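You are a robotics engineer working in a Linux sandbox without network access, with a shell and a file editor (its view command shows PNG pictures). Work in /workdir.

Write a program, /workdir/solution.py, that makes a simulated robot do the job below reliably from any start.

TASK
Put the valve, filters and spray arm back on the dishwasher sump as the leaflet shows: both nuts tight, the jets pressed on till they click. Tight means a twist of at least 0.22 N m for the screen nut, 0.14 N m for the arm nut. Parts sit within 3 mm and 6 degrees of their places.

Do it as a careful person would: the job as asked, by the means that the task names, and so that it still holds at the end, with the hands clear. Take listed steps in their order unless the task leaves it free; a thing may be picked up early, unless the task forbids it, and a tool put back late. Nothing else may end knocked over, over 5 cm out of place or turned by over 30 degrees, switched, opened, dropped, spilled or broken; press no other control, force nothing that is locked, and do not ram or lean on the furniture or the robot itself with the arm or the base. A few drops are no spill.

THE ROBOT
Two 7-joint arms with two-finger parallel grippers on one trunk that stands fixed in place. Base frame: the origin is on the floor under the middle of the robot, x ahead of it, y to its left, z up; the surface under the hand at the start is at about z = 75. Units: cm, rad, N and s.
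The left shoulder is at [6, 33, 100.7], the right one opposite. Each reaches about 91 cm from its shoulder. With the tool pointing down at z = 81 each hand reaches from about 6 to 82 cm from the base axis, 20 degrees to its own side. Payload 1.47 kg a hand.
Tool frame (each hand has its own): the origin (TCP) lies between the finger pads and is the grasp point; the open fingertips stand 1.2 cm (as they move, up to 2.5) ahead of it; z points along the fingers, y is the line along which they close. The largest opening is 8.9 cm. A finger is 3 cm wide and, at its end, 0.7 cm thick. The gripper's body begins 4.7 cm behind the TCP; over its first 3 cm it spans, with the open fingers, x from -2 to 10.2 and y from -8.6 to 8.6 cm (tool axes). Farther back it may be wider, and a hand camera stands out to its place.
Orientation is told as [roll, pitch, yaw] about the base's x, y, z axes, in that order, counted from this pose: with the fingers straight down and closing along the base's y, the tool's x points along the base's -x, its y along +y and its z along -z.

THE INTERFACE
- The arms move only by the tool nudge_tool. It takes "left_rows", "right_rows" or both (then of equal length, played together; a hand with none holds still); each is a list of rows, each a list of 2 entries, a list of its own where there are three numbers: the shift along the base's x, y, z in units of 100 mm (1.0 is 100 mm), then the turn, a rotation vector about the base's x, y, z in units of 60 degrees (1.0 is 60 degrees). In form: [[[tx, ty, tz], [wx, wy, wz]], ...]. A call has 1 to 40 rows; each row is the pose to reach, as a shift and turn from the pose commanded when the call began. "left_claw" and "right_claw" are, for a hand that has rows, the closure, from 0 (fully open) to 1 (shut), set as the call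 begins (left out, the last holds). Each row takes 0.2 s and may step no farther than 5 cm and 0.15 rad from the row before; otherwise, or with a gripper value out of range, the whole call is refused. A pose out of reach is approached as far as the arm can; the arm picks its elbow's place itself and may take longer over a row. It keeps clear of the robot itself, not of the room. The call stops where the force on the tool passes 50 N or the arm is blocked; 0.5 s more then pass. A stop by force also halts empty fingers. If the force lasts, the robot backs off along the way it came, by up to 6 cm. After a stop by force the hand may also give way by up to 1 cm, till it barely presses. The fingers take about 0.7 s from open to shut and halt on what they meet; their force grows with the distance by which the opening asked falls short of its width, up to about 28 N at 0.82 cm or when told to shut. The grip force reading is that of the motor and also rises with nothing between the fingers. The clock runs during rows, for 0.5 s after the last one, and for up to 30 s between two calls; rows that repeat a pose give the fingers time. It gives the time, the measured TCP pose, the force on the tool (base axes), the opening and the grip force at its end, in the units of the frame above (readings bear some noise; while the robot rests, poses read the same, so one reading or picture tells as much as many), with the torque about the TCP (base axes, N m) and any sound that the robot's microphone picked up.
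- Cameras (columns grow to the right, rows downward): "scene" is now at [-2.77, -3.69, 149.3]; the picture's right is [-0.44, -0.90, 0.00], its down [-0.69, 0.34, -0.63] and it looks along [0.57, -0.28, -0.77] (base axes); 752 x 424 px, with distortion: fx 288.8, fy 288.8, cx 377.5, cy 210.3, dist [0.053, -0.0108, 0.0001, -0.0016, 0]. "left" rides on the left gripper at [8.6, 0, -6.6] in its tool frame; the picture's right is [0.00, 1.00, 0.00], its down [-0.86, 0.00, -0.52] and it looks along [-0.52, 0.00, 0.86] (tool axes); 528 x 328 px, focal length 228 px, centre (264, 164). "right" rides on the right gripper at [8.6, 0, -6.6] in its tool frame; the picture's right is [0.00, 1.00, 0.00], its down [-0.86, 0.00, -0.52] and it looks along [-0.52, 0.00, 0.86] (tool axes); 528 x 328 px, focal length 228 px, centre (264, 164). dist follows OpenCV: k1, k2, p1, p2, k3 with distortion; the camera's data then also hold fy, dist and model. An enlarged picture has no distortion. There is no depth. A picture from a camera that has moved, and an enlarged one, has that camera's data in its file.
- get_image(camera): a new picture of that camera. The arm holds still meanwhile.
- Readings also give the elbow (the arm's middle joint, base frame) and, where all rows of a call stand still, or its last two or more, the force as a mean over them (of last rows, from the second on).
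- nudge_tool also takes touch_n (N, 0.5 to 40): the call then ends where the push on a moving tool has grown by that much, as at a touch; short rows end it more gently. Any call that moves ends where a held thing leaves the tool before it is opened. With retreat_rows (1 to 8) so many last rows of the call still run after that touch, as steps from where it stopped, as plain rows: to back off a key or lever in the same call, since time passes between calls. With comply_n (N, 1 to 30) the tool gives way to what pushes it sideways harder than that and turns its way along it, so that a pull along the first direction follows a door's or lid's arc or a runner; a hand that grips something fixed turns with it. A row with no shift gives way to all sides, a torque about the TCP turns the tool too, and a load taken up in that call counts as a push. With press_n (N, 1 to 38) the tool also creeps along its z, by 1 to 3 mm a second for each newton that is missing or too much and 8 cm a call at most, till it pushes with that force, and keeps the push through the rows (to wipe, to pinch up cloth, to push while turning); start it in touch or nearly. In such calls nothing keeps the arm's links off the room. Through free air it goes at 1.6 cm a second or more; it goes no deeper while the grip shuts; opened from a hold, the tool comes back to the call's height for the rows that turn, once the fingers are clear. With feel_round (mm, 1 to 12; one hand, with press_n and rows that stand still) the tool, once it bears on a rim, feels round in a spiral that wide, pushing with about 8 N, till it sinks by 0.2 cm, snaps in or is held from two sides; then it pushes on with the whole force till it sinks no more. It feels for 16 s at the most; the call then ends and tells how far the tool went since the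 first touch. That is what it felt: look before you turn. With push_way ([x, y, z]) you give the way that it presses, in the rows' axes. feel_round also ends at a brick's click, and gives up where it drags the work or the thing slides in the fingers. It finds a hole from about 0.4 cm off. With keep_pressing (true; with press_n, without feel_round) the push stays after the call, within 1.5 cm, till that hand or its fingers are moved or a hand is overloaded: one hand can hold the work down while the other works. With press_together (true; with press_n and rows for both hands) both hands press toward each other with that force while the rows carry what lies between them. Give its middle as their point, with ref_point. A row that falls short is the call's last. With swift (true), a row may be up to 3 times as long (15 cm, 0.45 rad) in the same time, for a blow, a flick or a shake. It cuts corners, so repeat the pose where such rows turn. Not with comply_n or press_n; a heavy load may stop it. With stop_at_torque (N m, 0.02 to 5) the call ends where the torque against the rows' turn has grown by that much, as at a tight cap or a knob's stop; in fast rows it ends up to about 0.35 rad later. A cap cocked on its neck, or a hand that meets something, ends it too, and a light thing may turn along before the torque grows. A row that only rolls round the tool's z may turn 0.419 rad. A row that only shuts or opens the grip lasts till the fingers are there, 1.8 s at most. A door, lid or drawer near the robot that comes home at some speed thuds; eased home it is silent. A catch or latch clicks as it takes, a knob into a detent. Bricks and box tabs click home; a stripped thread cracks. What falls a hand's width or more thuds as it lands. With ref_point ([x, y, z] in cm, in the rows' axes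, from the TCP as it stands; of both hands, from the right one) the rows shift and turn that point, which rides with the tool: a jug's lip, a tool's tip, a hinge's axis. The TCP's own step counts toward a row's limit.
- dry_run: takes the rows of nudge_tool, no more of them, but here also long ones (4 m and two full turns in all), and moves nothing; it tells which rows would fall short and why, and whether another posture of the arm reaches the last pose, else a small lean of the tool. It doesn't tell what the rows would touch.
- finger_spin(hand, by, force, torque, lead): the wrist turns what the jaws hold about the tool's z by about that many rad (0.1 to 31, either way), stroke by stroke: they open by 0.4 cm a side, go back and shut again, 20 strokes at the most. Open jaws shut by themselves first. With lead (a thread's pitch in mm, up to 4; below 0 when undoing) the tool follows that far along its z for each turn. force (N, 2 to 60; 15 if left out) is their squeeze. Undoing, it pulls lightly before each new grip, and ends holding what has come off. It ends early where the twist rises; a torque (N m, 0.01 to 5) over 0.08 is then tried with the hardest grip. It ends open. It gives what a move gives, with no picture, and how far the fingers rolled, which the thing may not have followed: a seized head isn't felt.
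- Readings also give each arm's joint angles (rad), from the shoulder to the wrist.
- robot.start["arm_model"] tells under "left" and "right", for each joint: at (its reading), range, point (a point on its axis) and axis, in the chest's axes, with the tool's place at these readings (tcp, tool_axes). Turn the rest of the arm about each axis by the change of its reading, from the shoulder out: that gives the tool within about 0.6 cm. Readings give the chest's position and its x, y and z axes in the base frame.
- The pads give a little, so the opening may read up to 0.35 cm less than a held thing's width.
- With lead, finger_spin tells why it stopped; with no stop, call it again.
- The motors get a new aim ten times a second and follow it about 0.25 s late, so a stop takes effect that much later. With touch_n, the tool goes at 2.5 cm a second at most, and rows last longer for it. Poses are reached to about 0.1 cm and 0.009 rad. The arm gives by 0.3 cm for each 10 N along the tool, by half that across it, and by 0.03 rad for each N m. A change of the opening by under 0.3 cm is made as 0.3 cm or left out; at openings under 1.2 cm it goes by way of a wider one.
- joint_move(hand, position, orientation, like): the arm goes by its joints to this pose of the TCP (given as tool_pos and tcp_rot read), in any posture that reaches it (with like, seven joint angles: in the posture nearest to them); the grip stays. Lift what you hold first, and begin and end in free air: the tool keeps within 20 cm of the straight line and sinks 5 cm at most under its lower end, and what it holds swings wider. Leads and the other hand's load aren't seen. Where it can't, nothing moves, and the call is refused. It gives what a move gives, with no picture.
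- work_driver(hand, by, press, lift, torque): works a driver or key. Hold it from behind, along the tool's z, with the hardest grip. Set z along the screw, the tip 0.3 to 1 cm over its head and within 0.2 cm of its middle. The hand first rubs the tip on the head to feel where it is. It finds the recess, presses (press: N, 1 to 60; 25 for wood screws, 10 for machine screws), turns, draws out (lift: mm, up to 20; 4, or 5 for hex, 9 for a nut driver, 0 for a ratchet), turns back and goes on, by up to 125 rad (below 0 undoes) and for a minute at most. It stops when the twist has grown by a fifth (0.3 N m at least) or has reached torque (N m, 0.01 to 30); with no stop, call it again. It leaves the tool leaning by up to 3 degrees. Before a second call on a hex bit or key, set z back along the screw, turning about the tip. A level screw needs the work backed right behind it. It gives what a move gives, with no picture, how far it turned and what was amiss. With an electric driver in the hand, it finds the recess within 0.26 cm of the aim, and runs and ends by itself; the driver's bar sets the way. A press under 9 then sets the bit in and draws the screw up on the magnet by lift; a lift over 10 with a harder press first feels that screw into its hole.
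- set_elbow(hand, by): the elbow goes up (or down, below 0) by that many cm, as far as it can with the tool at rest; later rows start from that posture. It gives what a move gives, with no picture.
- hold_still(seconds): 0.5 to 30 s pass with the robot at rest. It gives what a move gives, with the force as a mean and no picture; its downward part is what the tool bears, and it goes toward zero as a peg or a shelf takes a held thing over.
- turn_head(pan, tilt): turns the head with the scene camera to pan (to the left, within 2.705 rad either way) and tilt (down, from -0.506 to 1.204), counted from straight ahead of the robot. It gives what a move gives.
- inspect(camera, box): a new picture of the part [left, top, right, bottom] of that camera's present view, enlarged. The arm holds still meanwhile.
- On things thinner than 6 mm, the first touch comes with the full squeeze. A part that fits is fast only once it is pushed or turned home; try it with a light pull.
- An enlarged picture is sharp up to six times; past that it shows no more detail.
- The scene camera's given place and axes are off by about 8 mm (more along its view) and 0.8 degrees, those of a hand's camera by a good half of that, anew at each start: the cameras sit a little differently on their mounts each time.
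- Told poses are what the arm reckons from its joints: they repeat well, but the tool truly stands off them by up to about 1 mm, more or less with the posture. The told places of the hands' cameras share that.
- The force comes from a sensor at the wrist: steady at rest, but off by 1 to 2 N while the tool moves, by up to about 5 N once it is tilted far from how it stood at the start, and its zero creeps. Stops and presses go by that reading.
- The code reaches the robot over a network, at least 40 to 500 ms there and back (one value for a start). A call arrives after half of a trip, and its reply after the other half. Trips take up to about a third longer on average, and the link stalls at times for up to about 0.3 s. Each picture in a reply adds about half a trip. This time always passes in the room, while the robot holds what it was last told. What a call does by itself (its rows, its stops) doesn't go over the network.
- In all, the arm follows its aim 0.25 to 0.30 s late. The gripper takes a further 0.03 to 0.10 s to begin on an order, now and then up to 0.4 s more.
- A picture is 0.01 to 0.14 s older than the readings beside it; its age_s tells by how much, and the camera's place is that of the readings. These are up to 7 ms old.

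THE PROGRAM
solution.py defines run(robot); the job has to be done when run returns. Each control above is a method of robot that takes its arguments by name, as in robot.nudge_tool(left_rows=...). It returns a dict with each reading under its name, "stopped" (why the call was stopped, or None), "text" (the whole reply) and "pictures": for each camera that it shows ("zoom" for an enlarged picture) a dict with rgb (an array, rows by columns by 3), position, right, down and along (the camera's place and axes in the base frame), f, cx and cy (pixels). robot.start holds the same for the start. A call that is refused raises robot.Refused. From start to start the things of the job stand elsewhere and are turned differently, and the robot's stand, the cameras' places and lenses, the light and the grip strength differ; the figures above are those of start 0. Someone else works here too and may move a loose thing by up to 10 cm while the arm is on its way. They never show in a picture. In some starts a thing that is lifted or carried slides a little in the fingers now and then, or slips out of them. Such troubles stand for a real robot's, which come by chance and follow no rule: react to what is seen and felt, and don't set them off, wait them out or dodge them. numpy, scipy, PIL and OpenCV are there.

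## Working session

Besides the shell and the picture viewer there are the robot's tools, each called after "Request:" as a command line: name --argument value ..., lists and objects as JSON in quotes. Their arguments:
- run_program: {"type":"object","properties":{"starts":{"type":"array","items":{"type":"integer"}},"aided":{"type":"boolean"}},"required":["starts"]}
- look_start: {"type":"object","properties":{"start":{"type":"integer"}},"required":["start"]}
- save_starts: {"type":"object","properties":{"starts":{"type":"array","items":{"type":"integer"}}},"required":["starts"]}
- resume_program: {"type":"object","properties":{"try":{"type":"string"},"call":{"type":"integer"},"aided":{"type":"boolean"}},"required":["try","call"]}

Start 0 reads:
time_s: 0.0
left_tool_pos: [38.96, -3.65, 105.67]
left_tcp_rot: [0.0, 0.0, 0.0]
left_ft_force: [0.0, 0.0, 0.0]
left_wrist_torque: [0.0, 0.0, 0.0]
left_opening: 8.88
left_grip_force: 0.1
left_joint angles: [0.759, 0.045, 0.082, 1.73, -0.003, 1.365, -2.3]
left_elbow: [10.5, 28.18, 129.71]
right_tool_pos: [34.42, -40.88, 111.85]
right_tcp_rot: [-0.002, 0.0, 0.0]
right_ft_force: [0.0, 0.0, 0.0]
right_wrist_torque: [0.0, 0.0, 0.0]
right_opening: 8.88
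right_grip_force: 0.0
right_joint angles: [-1.084, -0.73, 0.497, 2.126, 0.325, 1.676, 2.478]
right_elbow: [0.7, -17.59, 125.6]
chest position: [-0.01, 0.01, 100.71]
chest axes: [[1.0, 0.0, 0.0], [0.0, 1.0, 0.0], [0.0, 0.0, 1.0]]
head pan, tilt: [-0.461, 0.887]
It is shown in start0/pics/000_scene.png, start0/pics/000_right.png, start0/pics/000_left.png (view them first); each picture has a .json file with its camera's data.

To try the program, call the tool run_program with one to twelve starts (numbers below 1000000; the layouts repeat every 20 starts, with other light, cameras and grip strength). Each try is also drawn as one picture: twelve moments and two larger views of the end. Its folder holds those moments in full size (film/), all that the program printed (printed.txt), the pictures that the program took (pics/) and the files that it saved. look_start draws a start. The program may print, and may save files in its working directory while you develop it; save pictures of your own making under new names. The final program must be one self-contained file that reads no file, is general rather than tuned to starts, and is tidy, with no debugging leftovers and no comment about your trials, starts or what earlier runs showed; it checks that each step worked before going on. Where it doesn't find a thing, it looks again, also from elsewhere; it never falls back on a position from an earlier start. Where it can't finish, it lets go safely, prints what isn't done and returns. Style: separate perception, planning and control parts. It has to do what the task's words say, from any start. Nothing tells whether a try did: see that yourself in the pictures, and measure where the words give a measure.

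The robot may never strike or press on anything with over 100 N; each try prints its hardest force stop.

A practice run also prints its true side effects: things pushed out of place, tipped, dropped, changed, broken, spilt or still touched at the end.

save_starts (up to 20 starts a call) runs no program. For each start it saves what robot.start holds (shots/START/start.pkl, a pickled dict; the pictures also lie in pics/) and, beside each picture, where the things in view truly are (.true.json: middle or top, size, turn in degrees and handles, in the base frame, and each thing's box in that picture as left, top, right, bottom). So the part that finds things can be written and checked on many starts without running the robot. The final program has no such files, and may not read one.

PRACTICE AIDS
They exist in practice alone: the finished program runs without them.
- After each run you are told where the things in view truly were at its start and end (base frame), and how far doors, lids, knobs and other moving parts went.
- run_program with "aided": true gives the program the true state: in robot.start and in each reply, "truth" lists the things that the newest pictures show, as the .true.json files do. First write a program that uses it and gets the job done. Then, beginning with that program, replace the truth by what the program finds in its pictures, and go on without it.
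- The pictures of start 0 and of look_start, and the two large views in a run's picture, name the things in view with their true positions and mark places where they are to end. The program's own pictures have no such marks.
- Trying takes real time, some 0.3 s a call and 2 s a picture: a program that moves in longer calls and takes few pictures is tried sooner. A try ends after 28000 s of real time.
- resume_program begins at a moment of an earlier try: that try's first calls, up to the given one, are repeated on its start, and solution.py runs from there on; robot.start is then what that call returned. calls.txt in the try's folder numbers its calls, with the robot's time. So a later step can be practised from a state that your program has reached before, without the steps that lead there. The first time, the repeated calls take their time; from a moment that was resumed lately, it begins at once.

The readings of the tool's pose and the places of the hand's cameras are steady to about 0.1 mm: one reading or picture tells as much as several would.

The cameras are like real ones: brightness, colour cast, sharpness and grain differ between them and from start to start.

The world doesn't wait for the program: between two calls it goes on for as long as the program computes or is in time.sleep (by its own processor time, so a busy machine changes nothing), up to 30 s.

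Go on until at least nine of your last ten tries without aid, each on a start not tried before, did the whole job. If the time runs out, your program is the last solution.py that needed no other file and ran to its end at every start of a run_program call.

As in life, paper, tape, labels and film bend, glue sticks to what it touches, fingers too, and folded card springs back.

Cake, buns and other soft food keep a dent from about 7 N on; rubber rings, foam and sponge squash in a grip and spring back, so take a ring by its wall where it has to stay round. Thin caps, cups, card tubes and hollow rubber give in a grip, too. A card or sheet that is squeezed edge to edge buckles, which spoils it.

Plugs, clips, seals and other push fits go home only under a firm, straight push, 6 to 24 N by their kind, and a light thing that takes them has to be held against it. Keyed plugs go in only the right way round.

```bash
cd /workdir && ls -laR . | head -50 && for f in start0/pics/*.json; do echo $f; cat $f; echo; done; nproc; free -g; python3 -c "import numpy, scipy, cv2, PIL, sys; print(sys.version, numpy.__version__, scipy.__version__, cv2.__version__, PIL.__version__)"; pip list 2>/dev/null
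```

```text
.:
total 16
drwxr-xr-x  4 agent agent 4096 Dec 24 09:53 .
drwxr-xr-x 22 root  root  4096 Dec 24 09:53 ..
drwxr-xr-x  2 agent agent 4096 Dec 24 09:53 pics
drwxr-xr-x  3 agent agent 4096 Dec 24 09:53 start0

./pics:
total 8
drwxr-xr-x 2 agent agent 4096 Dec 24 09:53 .
drwxr-xr-x 4 agent agent 4096 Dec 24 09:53 ..

./start0:
total 12
drwxr-xr-x 3 agent agent 4096 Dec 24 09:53 .
drwxr-xr-x 4 agent agent 4096 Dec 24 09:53 ..
drwxr-xr-x 2 agent agent 4096 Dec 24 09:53 pics

./start0/pics:
total 960
drwxr-xr-x 2 agent agent   4096 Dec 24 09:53 .
drwxr-xr-x 3 agent agent   4096 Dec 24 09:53 ..
-rw-r--r-- 1 agent agent    193 Jan  1  1970 000_left.json
-rw-r--r-- 1 agent agent 225900 Jan  1  1970 000_left.png
-rw-r--r-- 1 agent agent    196 Jan  1  1970 000_right.json
-rw-r--r-- 1 agent agent 245380 Jan  1  1970 000_right.png
-rw-r--r-- 1 agent agent    274 Jan  1  1970 000_scene.json
-rw-r--r-- 1 agent agent 485949 Jan  1  1970 000_scene.png
start0/pics/000_left.json
{"position": [30.29, -3.62, 112.17], "right": [-0.0006, 1.0, 0.0001], "down": [0.8555, 0.0005, 0.5178], "along": [0.5178, 0.0004, -0.8555], "f": 227.8, "cx": 264.0, "cy": 164.0, "age_s": 0.028}
start0/pics/000_right.json
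{"position": [25.78, -40.92, 118.44], "right": [-0.0005, 1.0, -0.0014], "down": [0.8553, 0.0012, 0.5182], "along": [0.5182, -0.0009, -0.8553], "f": 227.8, "cx": 264.0, "cy": 164.0, "age_s": 0.039}
start0/pics/000_scene.json
{"position": [-2.77, -3.69, 149.3], "right": [-0.4447, -0.8957, 0.0], "down": [-0.6936, 0.3444, -0.6326], "along": [0.5666, -0.2814, -0.7744], "f": 288.8, "cx": 377.5, "cy": 210.3, "fy": 288.8, "dist": [0.053, -0.0108, 0.0001, -0.0016, 0], "model": "radial", "age_s": 0.043}
2
               total        used        free      shared  buff/cache   available
Mem:               3           0           3           0           0           3
Swap:              0           0           0
3.13.15 (main, Aug  5 2026, 12:25:43) [GCC 15.3.0] 2.3.5 1.16.1 4.12.0 12.3.0
```

View /workdir/start0/pics/000_scene.png

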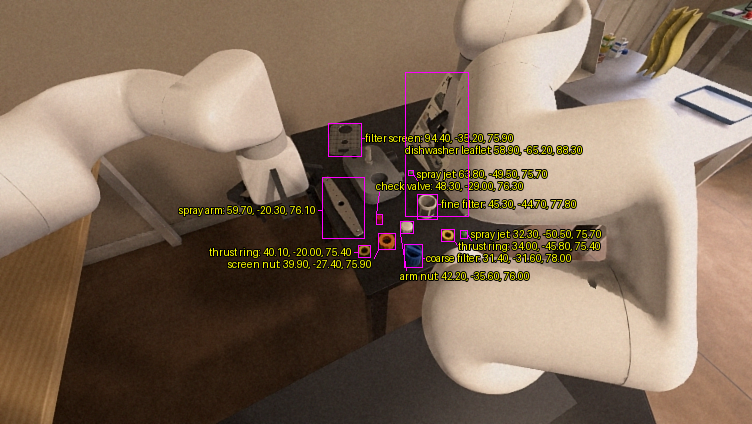

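View /workdir/start0/pics/000_right.png

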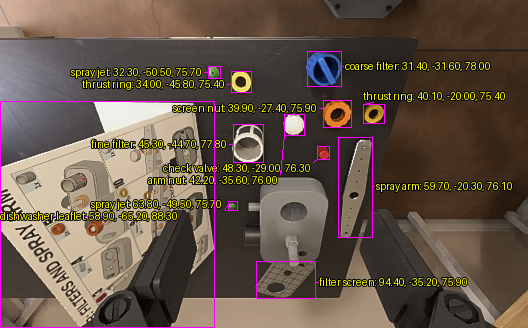

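View /workdir/start0/pics/000_left.png

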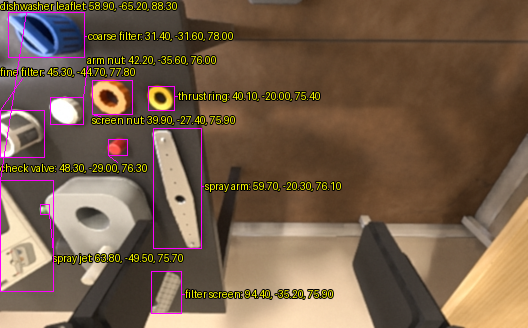

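Request:
save_starts --starts '[0,1,2,3,4,5,6,7,8,9,10,11,12,13,14,15,16,17,18,19]'

```text
shots/0: start.pkl, pics/000_scene.true.json, pics/000_right.true.json, pics/000_left.true.json
shots/1: start.pkl, pics/000_scene.true.json, pics/000_right.true.json, pics/000_left.true.json
shots/2: start.pkl, pics/000_scene.true.json, pics/000_right.true.json, pics/000_left.true.json
shots/3: start.pkl, pics/000_scene.true.json, pics/000_right.true.json, pics/000_left.true.json
shots/4: start.pkl, pics/000_scene.true.json, pics/000_right.true.json, pics/000_left.true.json
shots/5: start.pkl, pics/000_scene.true.json, pics/000_right.true.json, pics/000_left.true.json
shots/6: start.pkl, pics/000_scene.true.json, pics/000_right.true.json, pics/000_left.true.json
shots/7: start.pkl, pics/000_scene.true.json, pics/000_right.true.json, pics/000_left.true.json
shots/8: start.pkl, pics/000_scene.true.json, pics/000_right.true.json, pics/000_left.true.json
shots/9: start.pkl, pics/000_scene.true.json, pics/000_right.true.json, pics/000_left.true.json
shots/10: start.pkl, pics/000_scene.true.json, pics/000_right.true.json, pics/000_left.true.json
shots/11: start.pkl, pics/000_scene.true.json, pics/000_right.true.json, pics/000_left.true.json
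shots/12: start.pkl, pics/000_scene.true.json, pics/000_right.true.json, pics/000_left.true.json
shots/13: start.pkl, pics/000_scene.true.json, pics/000_right.true.json, pics/000_left.true.json
shots/14: start.pkl, pics/000_scene.true.json, pics/000_right.true.json, pics/000_left.true.json
shots/15: start.pkl, pics/000_scene.true.json, pics/000_right.true.json, pics/000_left.true.json
shots/16: start.pkl, pics/000_scene.true.json, pics/000_right.true.json, pics/000_left.true.json
shots/17: start.pkl, pics/000_scene.true.json, pics/000_right.true.json, pics/000_left.true.json
shots/18: start.pkl, pics/000_scene.true.json, pics/000_right.true.json, pics/000_left.true.json
shots/19: start.pkl, pics/000_scene.true.json, pics/000_right.true.json, pics/000_left.true.json
```

Request:
look_start --start 1

```text
time_s: 0.0
left_tool_pos: [46.2, -2.81, 107.89]
left_tcp_rot: [0.0, 0.0, 0.0]
left_ft_force: [0.0, 0.0, 0.0]
left_wrist_torque: [0.0, 0.0, 0.0]
left_opening: 8.88
left_grip_force: 0.0
left_joint angles: [0.572, 0.218, 0.183, 1.452, -0.04, 1.475, -2.388]
left_elbow: [15.1, 26.01, 128.2]
right_tool_pos: [44.46, -48.26, 108.23]
right_tcp_rot: [0.0, 0.0, 0.0]
right_ft_force: [0.0, 0.0, 0.0]
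right_wrist_torque: [0.0, 0.0, 0.0]
right_opening: 8.88
right_grip_force: 0.0
right_joint angles: [-1.218, -0.305, 0.712, 1.937, 0.199, 1.44, 2.587]
right_elbow: [7.5, -27.09, 129.79]
chest position: [0.01, 0.01, 100.69]
chest axes: [[1.0, 0.0, 0.0], [0.0, 1.0, 0.0], [0.0, 0.0, 1.0]]
head pan, tilt: [-0.497, 0.92]
pictures: runs/002_start1/pics/000_scene.png, runs/002_start1/pics/000_right.png, runs/002_start1/pics/000_left.png
```

```bash
cd /workdir && cat shots/0/pics/000_right.true.json; echo; cat shots/0/pics/000_scene.true.json; echo; python3 -c "
import pickle
d=pickle.load(open('shots/0/start.pkl','rb'))
for k,v in d.items():
    if k=='pictures':
        for c,p in v.items(): print(c,{a:(b.shape if hasattr(b,'shape') else b) for a,b in p.items()})
    else: print(k,':',v)
"; ls shots/0/pics runs/*
```

```text
{"time_s": 0.0, "things": [{"name": "check valve", "centre": [48.3, -29.0, 76.3], "size": [2.0, 2.0, 2.6], "yaw": 135.0, "tilt": 0, "foot_top_z": [75.0, 77.5], "box": [317, 146, 329, 159]}, {"name": "filter screen", "centre": [94.4, -35.2, 75.9], "size": [22.0, 13.0, 1.9], "yaw": -24.0, "tilt": 0, "foot_top_z": [75.0, 76.9], "box": [256, 261, 315, 298]}, {"name": "fine filter", "centre": [45.3, -44.7, 77.8], "size": [5.8, 5.8, 5.6], "yaw": -165.0, "tilt": 0, "foot_top_z": [75.0, 80.6], "box": [233, 124, 263, 162]}, {"name": "coarse filter", "centre": [31.4, -31.6, 78.0], "size": [4.8, 4.8, 6.0], "yaw": -145.0, "tilt": 0, "foot_top_z": [75.0, 81.0], "box": [307, 51, 341, 86]}, {"name": "thrust ring", "centre": [34.0, -45.8, 75.4], "size": [3.6, 3.6, 0.8], "yaw": -93.0, "tilt": 0, "foot_top_z": [75.0, 75.8], "box": [231, 71, 251, 92]}, {"name": "spray arm", "centre": [59.7, -20.3, 76.1], "size": [29.0, 5.2, 2.3], "yaw": -178.0, "tilt": 0, "foot_top_z": [75.0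, 77.3], "box": [338, 137, 372, 237]}, {"name": "thrust ring", "centre": [40.1, -20.0, 75.4], "size": [3.6, 3.6, 0.8], "yaw": -177.0, "tilt": 0, "foot_top_z": [75.0, 75.8], "box": [363, 104, 384, 123]}, {"name": "screen nut", "centre": [39.9, -27.4, 75.9], "size": [5.0, 5.0, 1.8], "yaw": -119.0, "tilt": 0, "foot_top_z": [75.0, 76.8], "box": [323, 100, 351, 127]}, {"name": "arm nut", "centre": [42.2, -35.6, 76.0], "size": [4.0, 4.0, 2.0], "yaw": 104.0, "tilt": 0, "foot_top_z": [75.0, 77.0], "box": [284, 114, 304, 135]}, {"name": "spray jet", "centre": [63.8, -49.5, 75.7], "size": [2.0, 2.0, 1.5], "yaw": 20.0, "tilt": 0, "foot_top_z": [75.0, 76.5], "box": [228, 201, 237, 210]}, {"name": "spray jet", "centre": [32.3, -50.5, 75.7], "size": [2.0, 2.0, 1.5], "yaw": -150.0, "tilt": 0, "foot_top_z": [75.0, 76.5], "box": [208, 66, 220, 78]}, {"name": "dishwasher leaflet", "centre": [58.9, -65.2, 88.3], "size": [42.0, 19.3, 26.5], "yaw": 179.0, "tilt": 0, "foot_top_z": [75.0, 101.5], "box": [0, 101, 214, 327]}]}
{"time_s": 0.0, "things": [{"name": "check valve", "centre": [48.3, -29.0, 76.3], "size": [2.0, 2.0, 2.6], "yaw": 135.0, "tilt": 0, "foot_top_z": [75.0, 77.5], "box": [376, 214, 382, 224]}, {"name": "filter screen", "centre": [94.4, -35.2, 75.9], "size": [22.0, 13.0, 1.9], "yaw": -24.0, "tilt": 0, "foot_top_z": [75.0, 76.9], "box": [328, 123, 361, 156]}, {"name": "fine filter", "centre": [45.3, -44.7, 77.8], "size": [5.8, 5.8, 5.6], "yaw": -165.0, "tilt": 0, "foot_top_z": [75.0, 80.6], "box": [417, 194, 437, 219]}, {"name": "coarse filter", "centre": [31.4, -31.6, 78.0], "size": [4.8, 4.8, 6.0], "yaw": -145.0, "tilt": 0, "foot_top_z": [75.0, 81.0], "box": [404, 244, 422, 267]}, {"name": "thrust ring", "centre": [34.0, -45.8, 75.4], "size": [3.6, 3.6, 0.8], "yaw": -93.0, "tilt":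 0, "foot_top_z": [75.0, 75.8], "box": [441, 229, 454, 241]}, {"name": "spray arm", "centre": [59.7, -20.3, 76.1], "size": [29.0, 5.2, 2.3], "yaw": -178.0, "tilt": 0, "foot_top_z": [75.0, 77.3], "box": [322, 177, 364, 238]}, {"name": "thrust ring", "centre": [40.1, -20.0, 75.4], "size": [3.6, 3.6, 0.8], "yaw": -177.0, "tilt": 0, "foot_top_z": [75.0, 75.8], "box": [358, 245, 370, 257]}, {"name": "screen nut", "centre": [39.9, -27.4, 75.9], "size": [5.0, 5.0, 1.8], "yaw": -119.0, "tilt": 0, "foot_top_z": [75.0, 76.8], "box": [378, 233, 395, 249]}, {"name": "arm nut", "centre": [42.2, -35.6, 76.0], "size": [4.0, 4.0, 2.0], "yaw": 104.0, "tilt": 0, "foot_top_z": [75.0, 77.0], "box": [400, 221, 413, 233]}, {"name": "spray jet", "centre": [63.8, -49.5, 75.7], "size": [2.0, 2.0, 1.5], "yaw": 20.0, "tilt": 0, "foot_top_z": [75.0, 76.5], "box": [408, 170, 413, 175]}, {"name": "spray jet", "centre": [32.3, -50.5, 75.7], "size": [2.0, 2.0, 1.5], "yaw": -150.0, "tilt": 0, "foot_top_z": [75.0, 76.5], "box": [460, 230, 467, 238]}, {"name": "dishwasher leaflet", "centre": [58.9, -65.2, 88.3], "size": [42.0, 19.3, 26.5], "yaw": 179.0, "tilt": 0, "foot_top_z": [75.0, 101.5], "box": [405, 72, 468, 216]}]}
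stopped : None
text : time_s: 0.0
left_tool_pos: [38.96, -3.65, 105.67]
left_tcp_rot: [0.0, 0.0, 0.0]
left_ft_force: [0.0, 0.0, 0.0]
left_wrist_torque: [0.0, 0.0, 0.0]
left_opening: 8.88
left_grip_force: 0.1
left_joint angles: [0.759, 0.045, 0.082, 1.73, -0.003, 1.365, -2.3]
left_elbow: [10.5, 28.18, 129.71]
right_tool_pos: [34.42, -40.88, 111.85]
right_tcp_rot: [-0.002, 0.0, 0.0]
right_ft_force: [0.0, 0.0, 0.0]
right_wrist_torque: [0.0, 0.0, 0.0]
right_opening: 8.88
right_grip_force: 0.0
right_joint angles: [-1.084, -0.73, 0.497, 2.126, 0.325, 1.676, 2.478]
right_elbow: [0.7, -17.59, 125.6]
chest position: [-0.01, 0.01, 100.71]
chest axes: [[1.0, 0.0, 0.0], [0.0, 1.0, 0.0], [0.0, 0.0, 1.0]]
head pan, tilt: [-0.461, 0.887]
time_s : 0.0
left_tool_pos : [38.96, -3.65, 105.67]
left_tcp_rot : [0.0, 0.0, 0.0]
left_ft_force : [0.0, 0.0, 0.0]
left_wrist_torque : [0.0, 0.0, 0.0]
left_opening : 8.88
left_grip_force : 0.1
left_joint angles : [0.759, 0.045, 0.082, 1.73, -0.003, 1.365, -2.3]
left_elbow : [10.5, 28.18, 129.71]
right_tool_pos : [34.42, -40.88, 111.85]
right_tcp_rot : [-0.002, 0.0, 0.0]
right_ft_force : [0.0, 0.0, 0.0]
right_wrist_torque : [0.0, 0.0, 0.0]
right_opening : 8.88
right_grip_force : 0.0
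right_joint angles : [-1.084, -0.73, 0.497, 2.126, 0.325, 1.676, 2.478]
right_elbow : [0.7, -17.59, 125.6]
chest position : [-0.01, 0.01, 100.71]
chest axes : [[1.0, 0.0, 0.0], [0.0, 1.0, 0.0], [0.0, 0.0, 1.0]]
head pan, tilt : [-0.461, 0.887]
scene {'position': (3,), 'right': (3,), 'down': (3,), 'along': (3,), 'f': 288.8, 'cx': 377.5, 'cy': 210.3, 'fy': 288.8, 'dist': (5,), 'model': 'radial', 'age_s': 0.043, 'rgb': (424, 752, 3)}
right {'position': (3,), 'right': (3,), 'down': (3,), 'along': (3,), 'f': 227.8, 'cx': 264.0, 'cy': 164.0, 'age_s': 0.039, 'rgb': (328, 528, 3)}
left {'position': (3,), 'right': (3,), 'down': (3,), 'along': (3,), 'f': 227.8, 'cx': 264.0, 'cy': 164.0, 'age_s': 0.028, 'rgb': (328, 528, 3)}
arm_model : {'left': {'at': [0.75852, 0.04608, 0.08186, 1.73014, -0.00384, 1.36537, -2.30122], 'range': [[-3.05433, 3.05433], [-2.02458, 2.05949], [-3.05433, 3.05433], [-0.05236, 3.15905], [-3.05433, 3.05433], [-1.65806, 3.10669], [-3.05433, 3.05433]], 'point': [[6.0, 33.0, 0.0], [6.0, 33.0, 0.0], [6.98, 32.07, 29.27], [10.48, 28.16, 29.03], [33.91, 2.01, 29.63], [33.91, 2.01, 29.63], [38.97, -3.65, 19.93]], 'axis': [[0.0, 0.0, -1.0], [0.6879, 0.7258, 0.0], [-0.0335, 0.0317, -0.9989], [0.7449, 0.6672, -0.0038], [-0.6526, 0.7297, 0.204], [0.7454, 0.6666, -0.0001], [0.0001, 0.0, 1.0]], 'slides': [False, False, False, False, False, False, False], 'tcp': [38.97, -3.65, 4.95], 'tool_axes': [[-1.0, 0.0007, 0.0001], [0.0007, 1.0, 0.0], [-0.0001, 0.0, -1.0]]}, 'right': {'at': [-1.0835, -0.73007, 0.49707, 2.12546, 0.32463, 1.67552, 2.47872], 'range': [[-3.05433, 3.05433], [-2.02458, 2.05949], [-3.05433, 3.05433], [-0.05236, 3.15905], [-3.05433, 3.05433], [-1.65806, 3.10669], [-3.05433, 3.05433]], 'point': [[6.0, -33.0, 0.0], [6.0, -33.0, 0.0], [-3.15, -15.73, 21.83], [0.67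, -17.6, 24.91], [28.42, -36.15, 35.83], [28.42, -36.15, 35.83], [34.41, -40.84, 26.14]], 'axis': [[0.0, 0.0, 1.0], [0.8836, 0.4682, 0.0], [-0.3122, 0.5893, 0.7452], [0.6103, 0.7255, -0.3181], [0.7833, -0.6125, 0.1058], [0.6161, 0.7877, -0.0009], [0.0005, -0.0015, -1.0]], 'slides': [False, False, False, False, False, False, False], 'tcp': [34.42, -40.87, 11.16], 'tool_axes': [[-1.0, 0.0008, -0.0005], [0.0008, 1.0, -0.0015], [0.0005, -0.0015, -1.0]]}}
runs/002_start1:
pics

shots/0/pics:
000_left.json
000_left.png
000_left.true.json
000_right.json
000_right.png
000_right.true.json
000_scene.json
000_scene.png
000_scene.true.json
```

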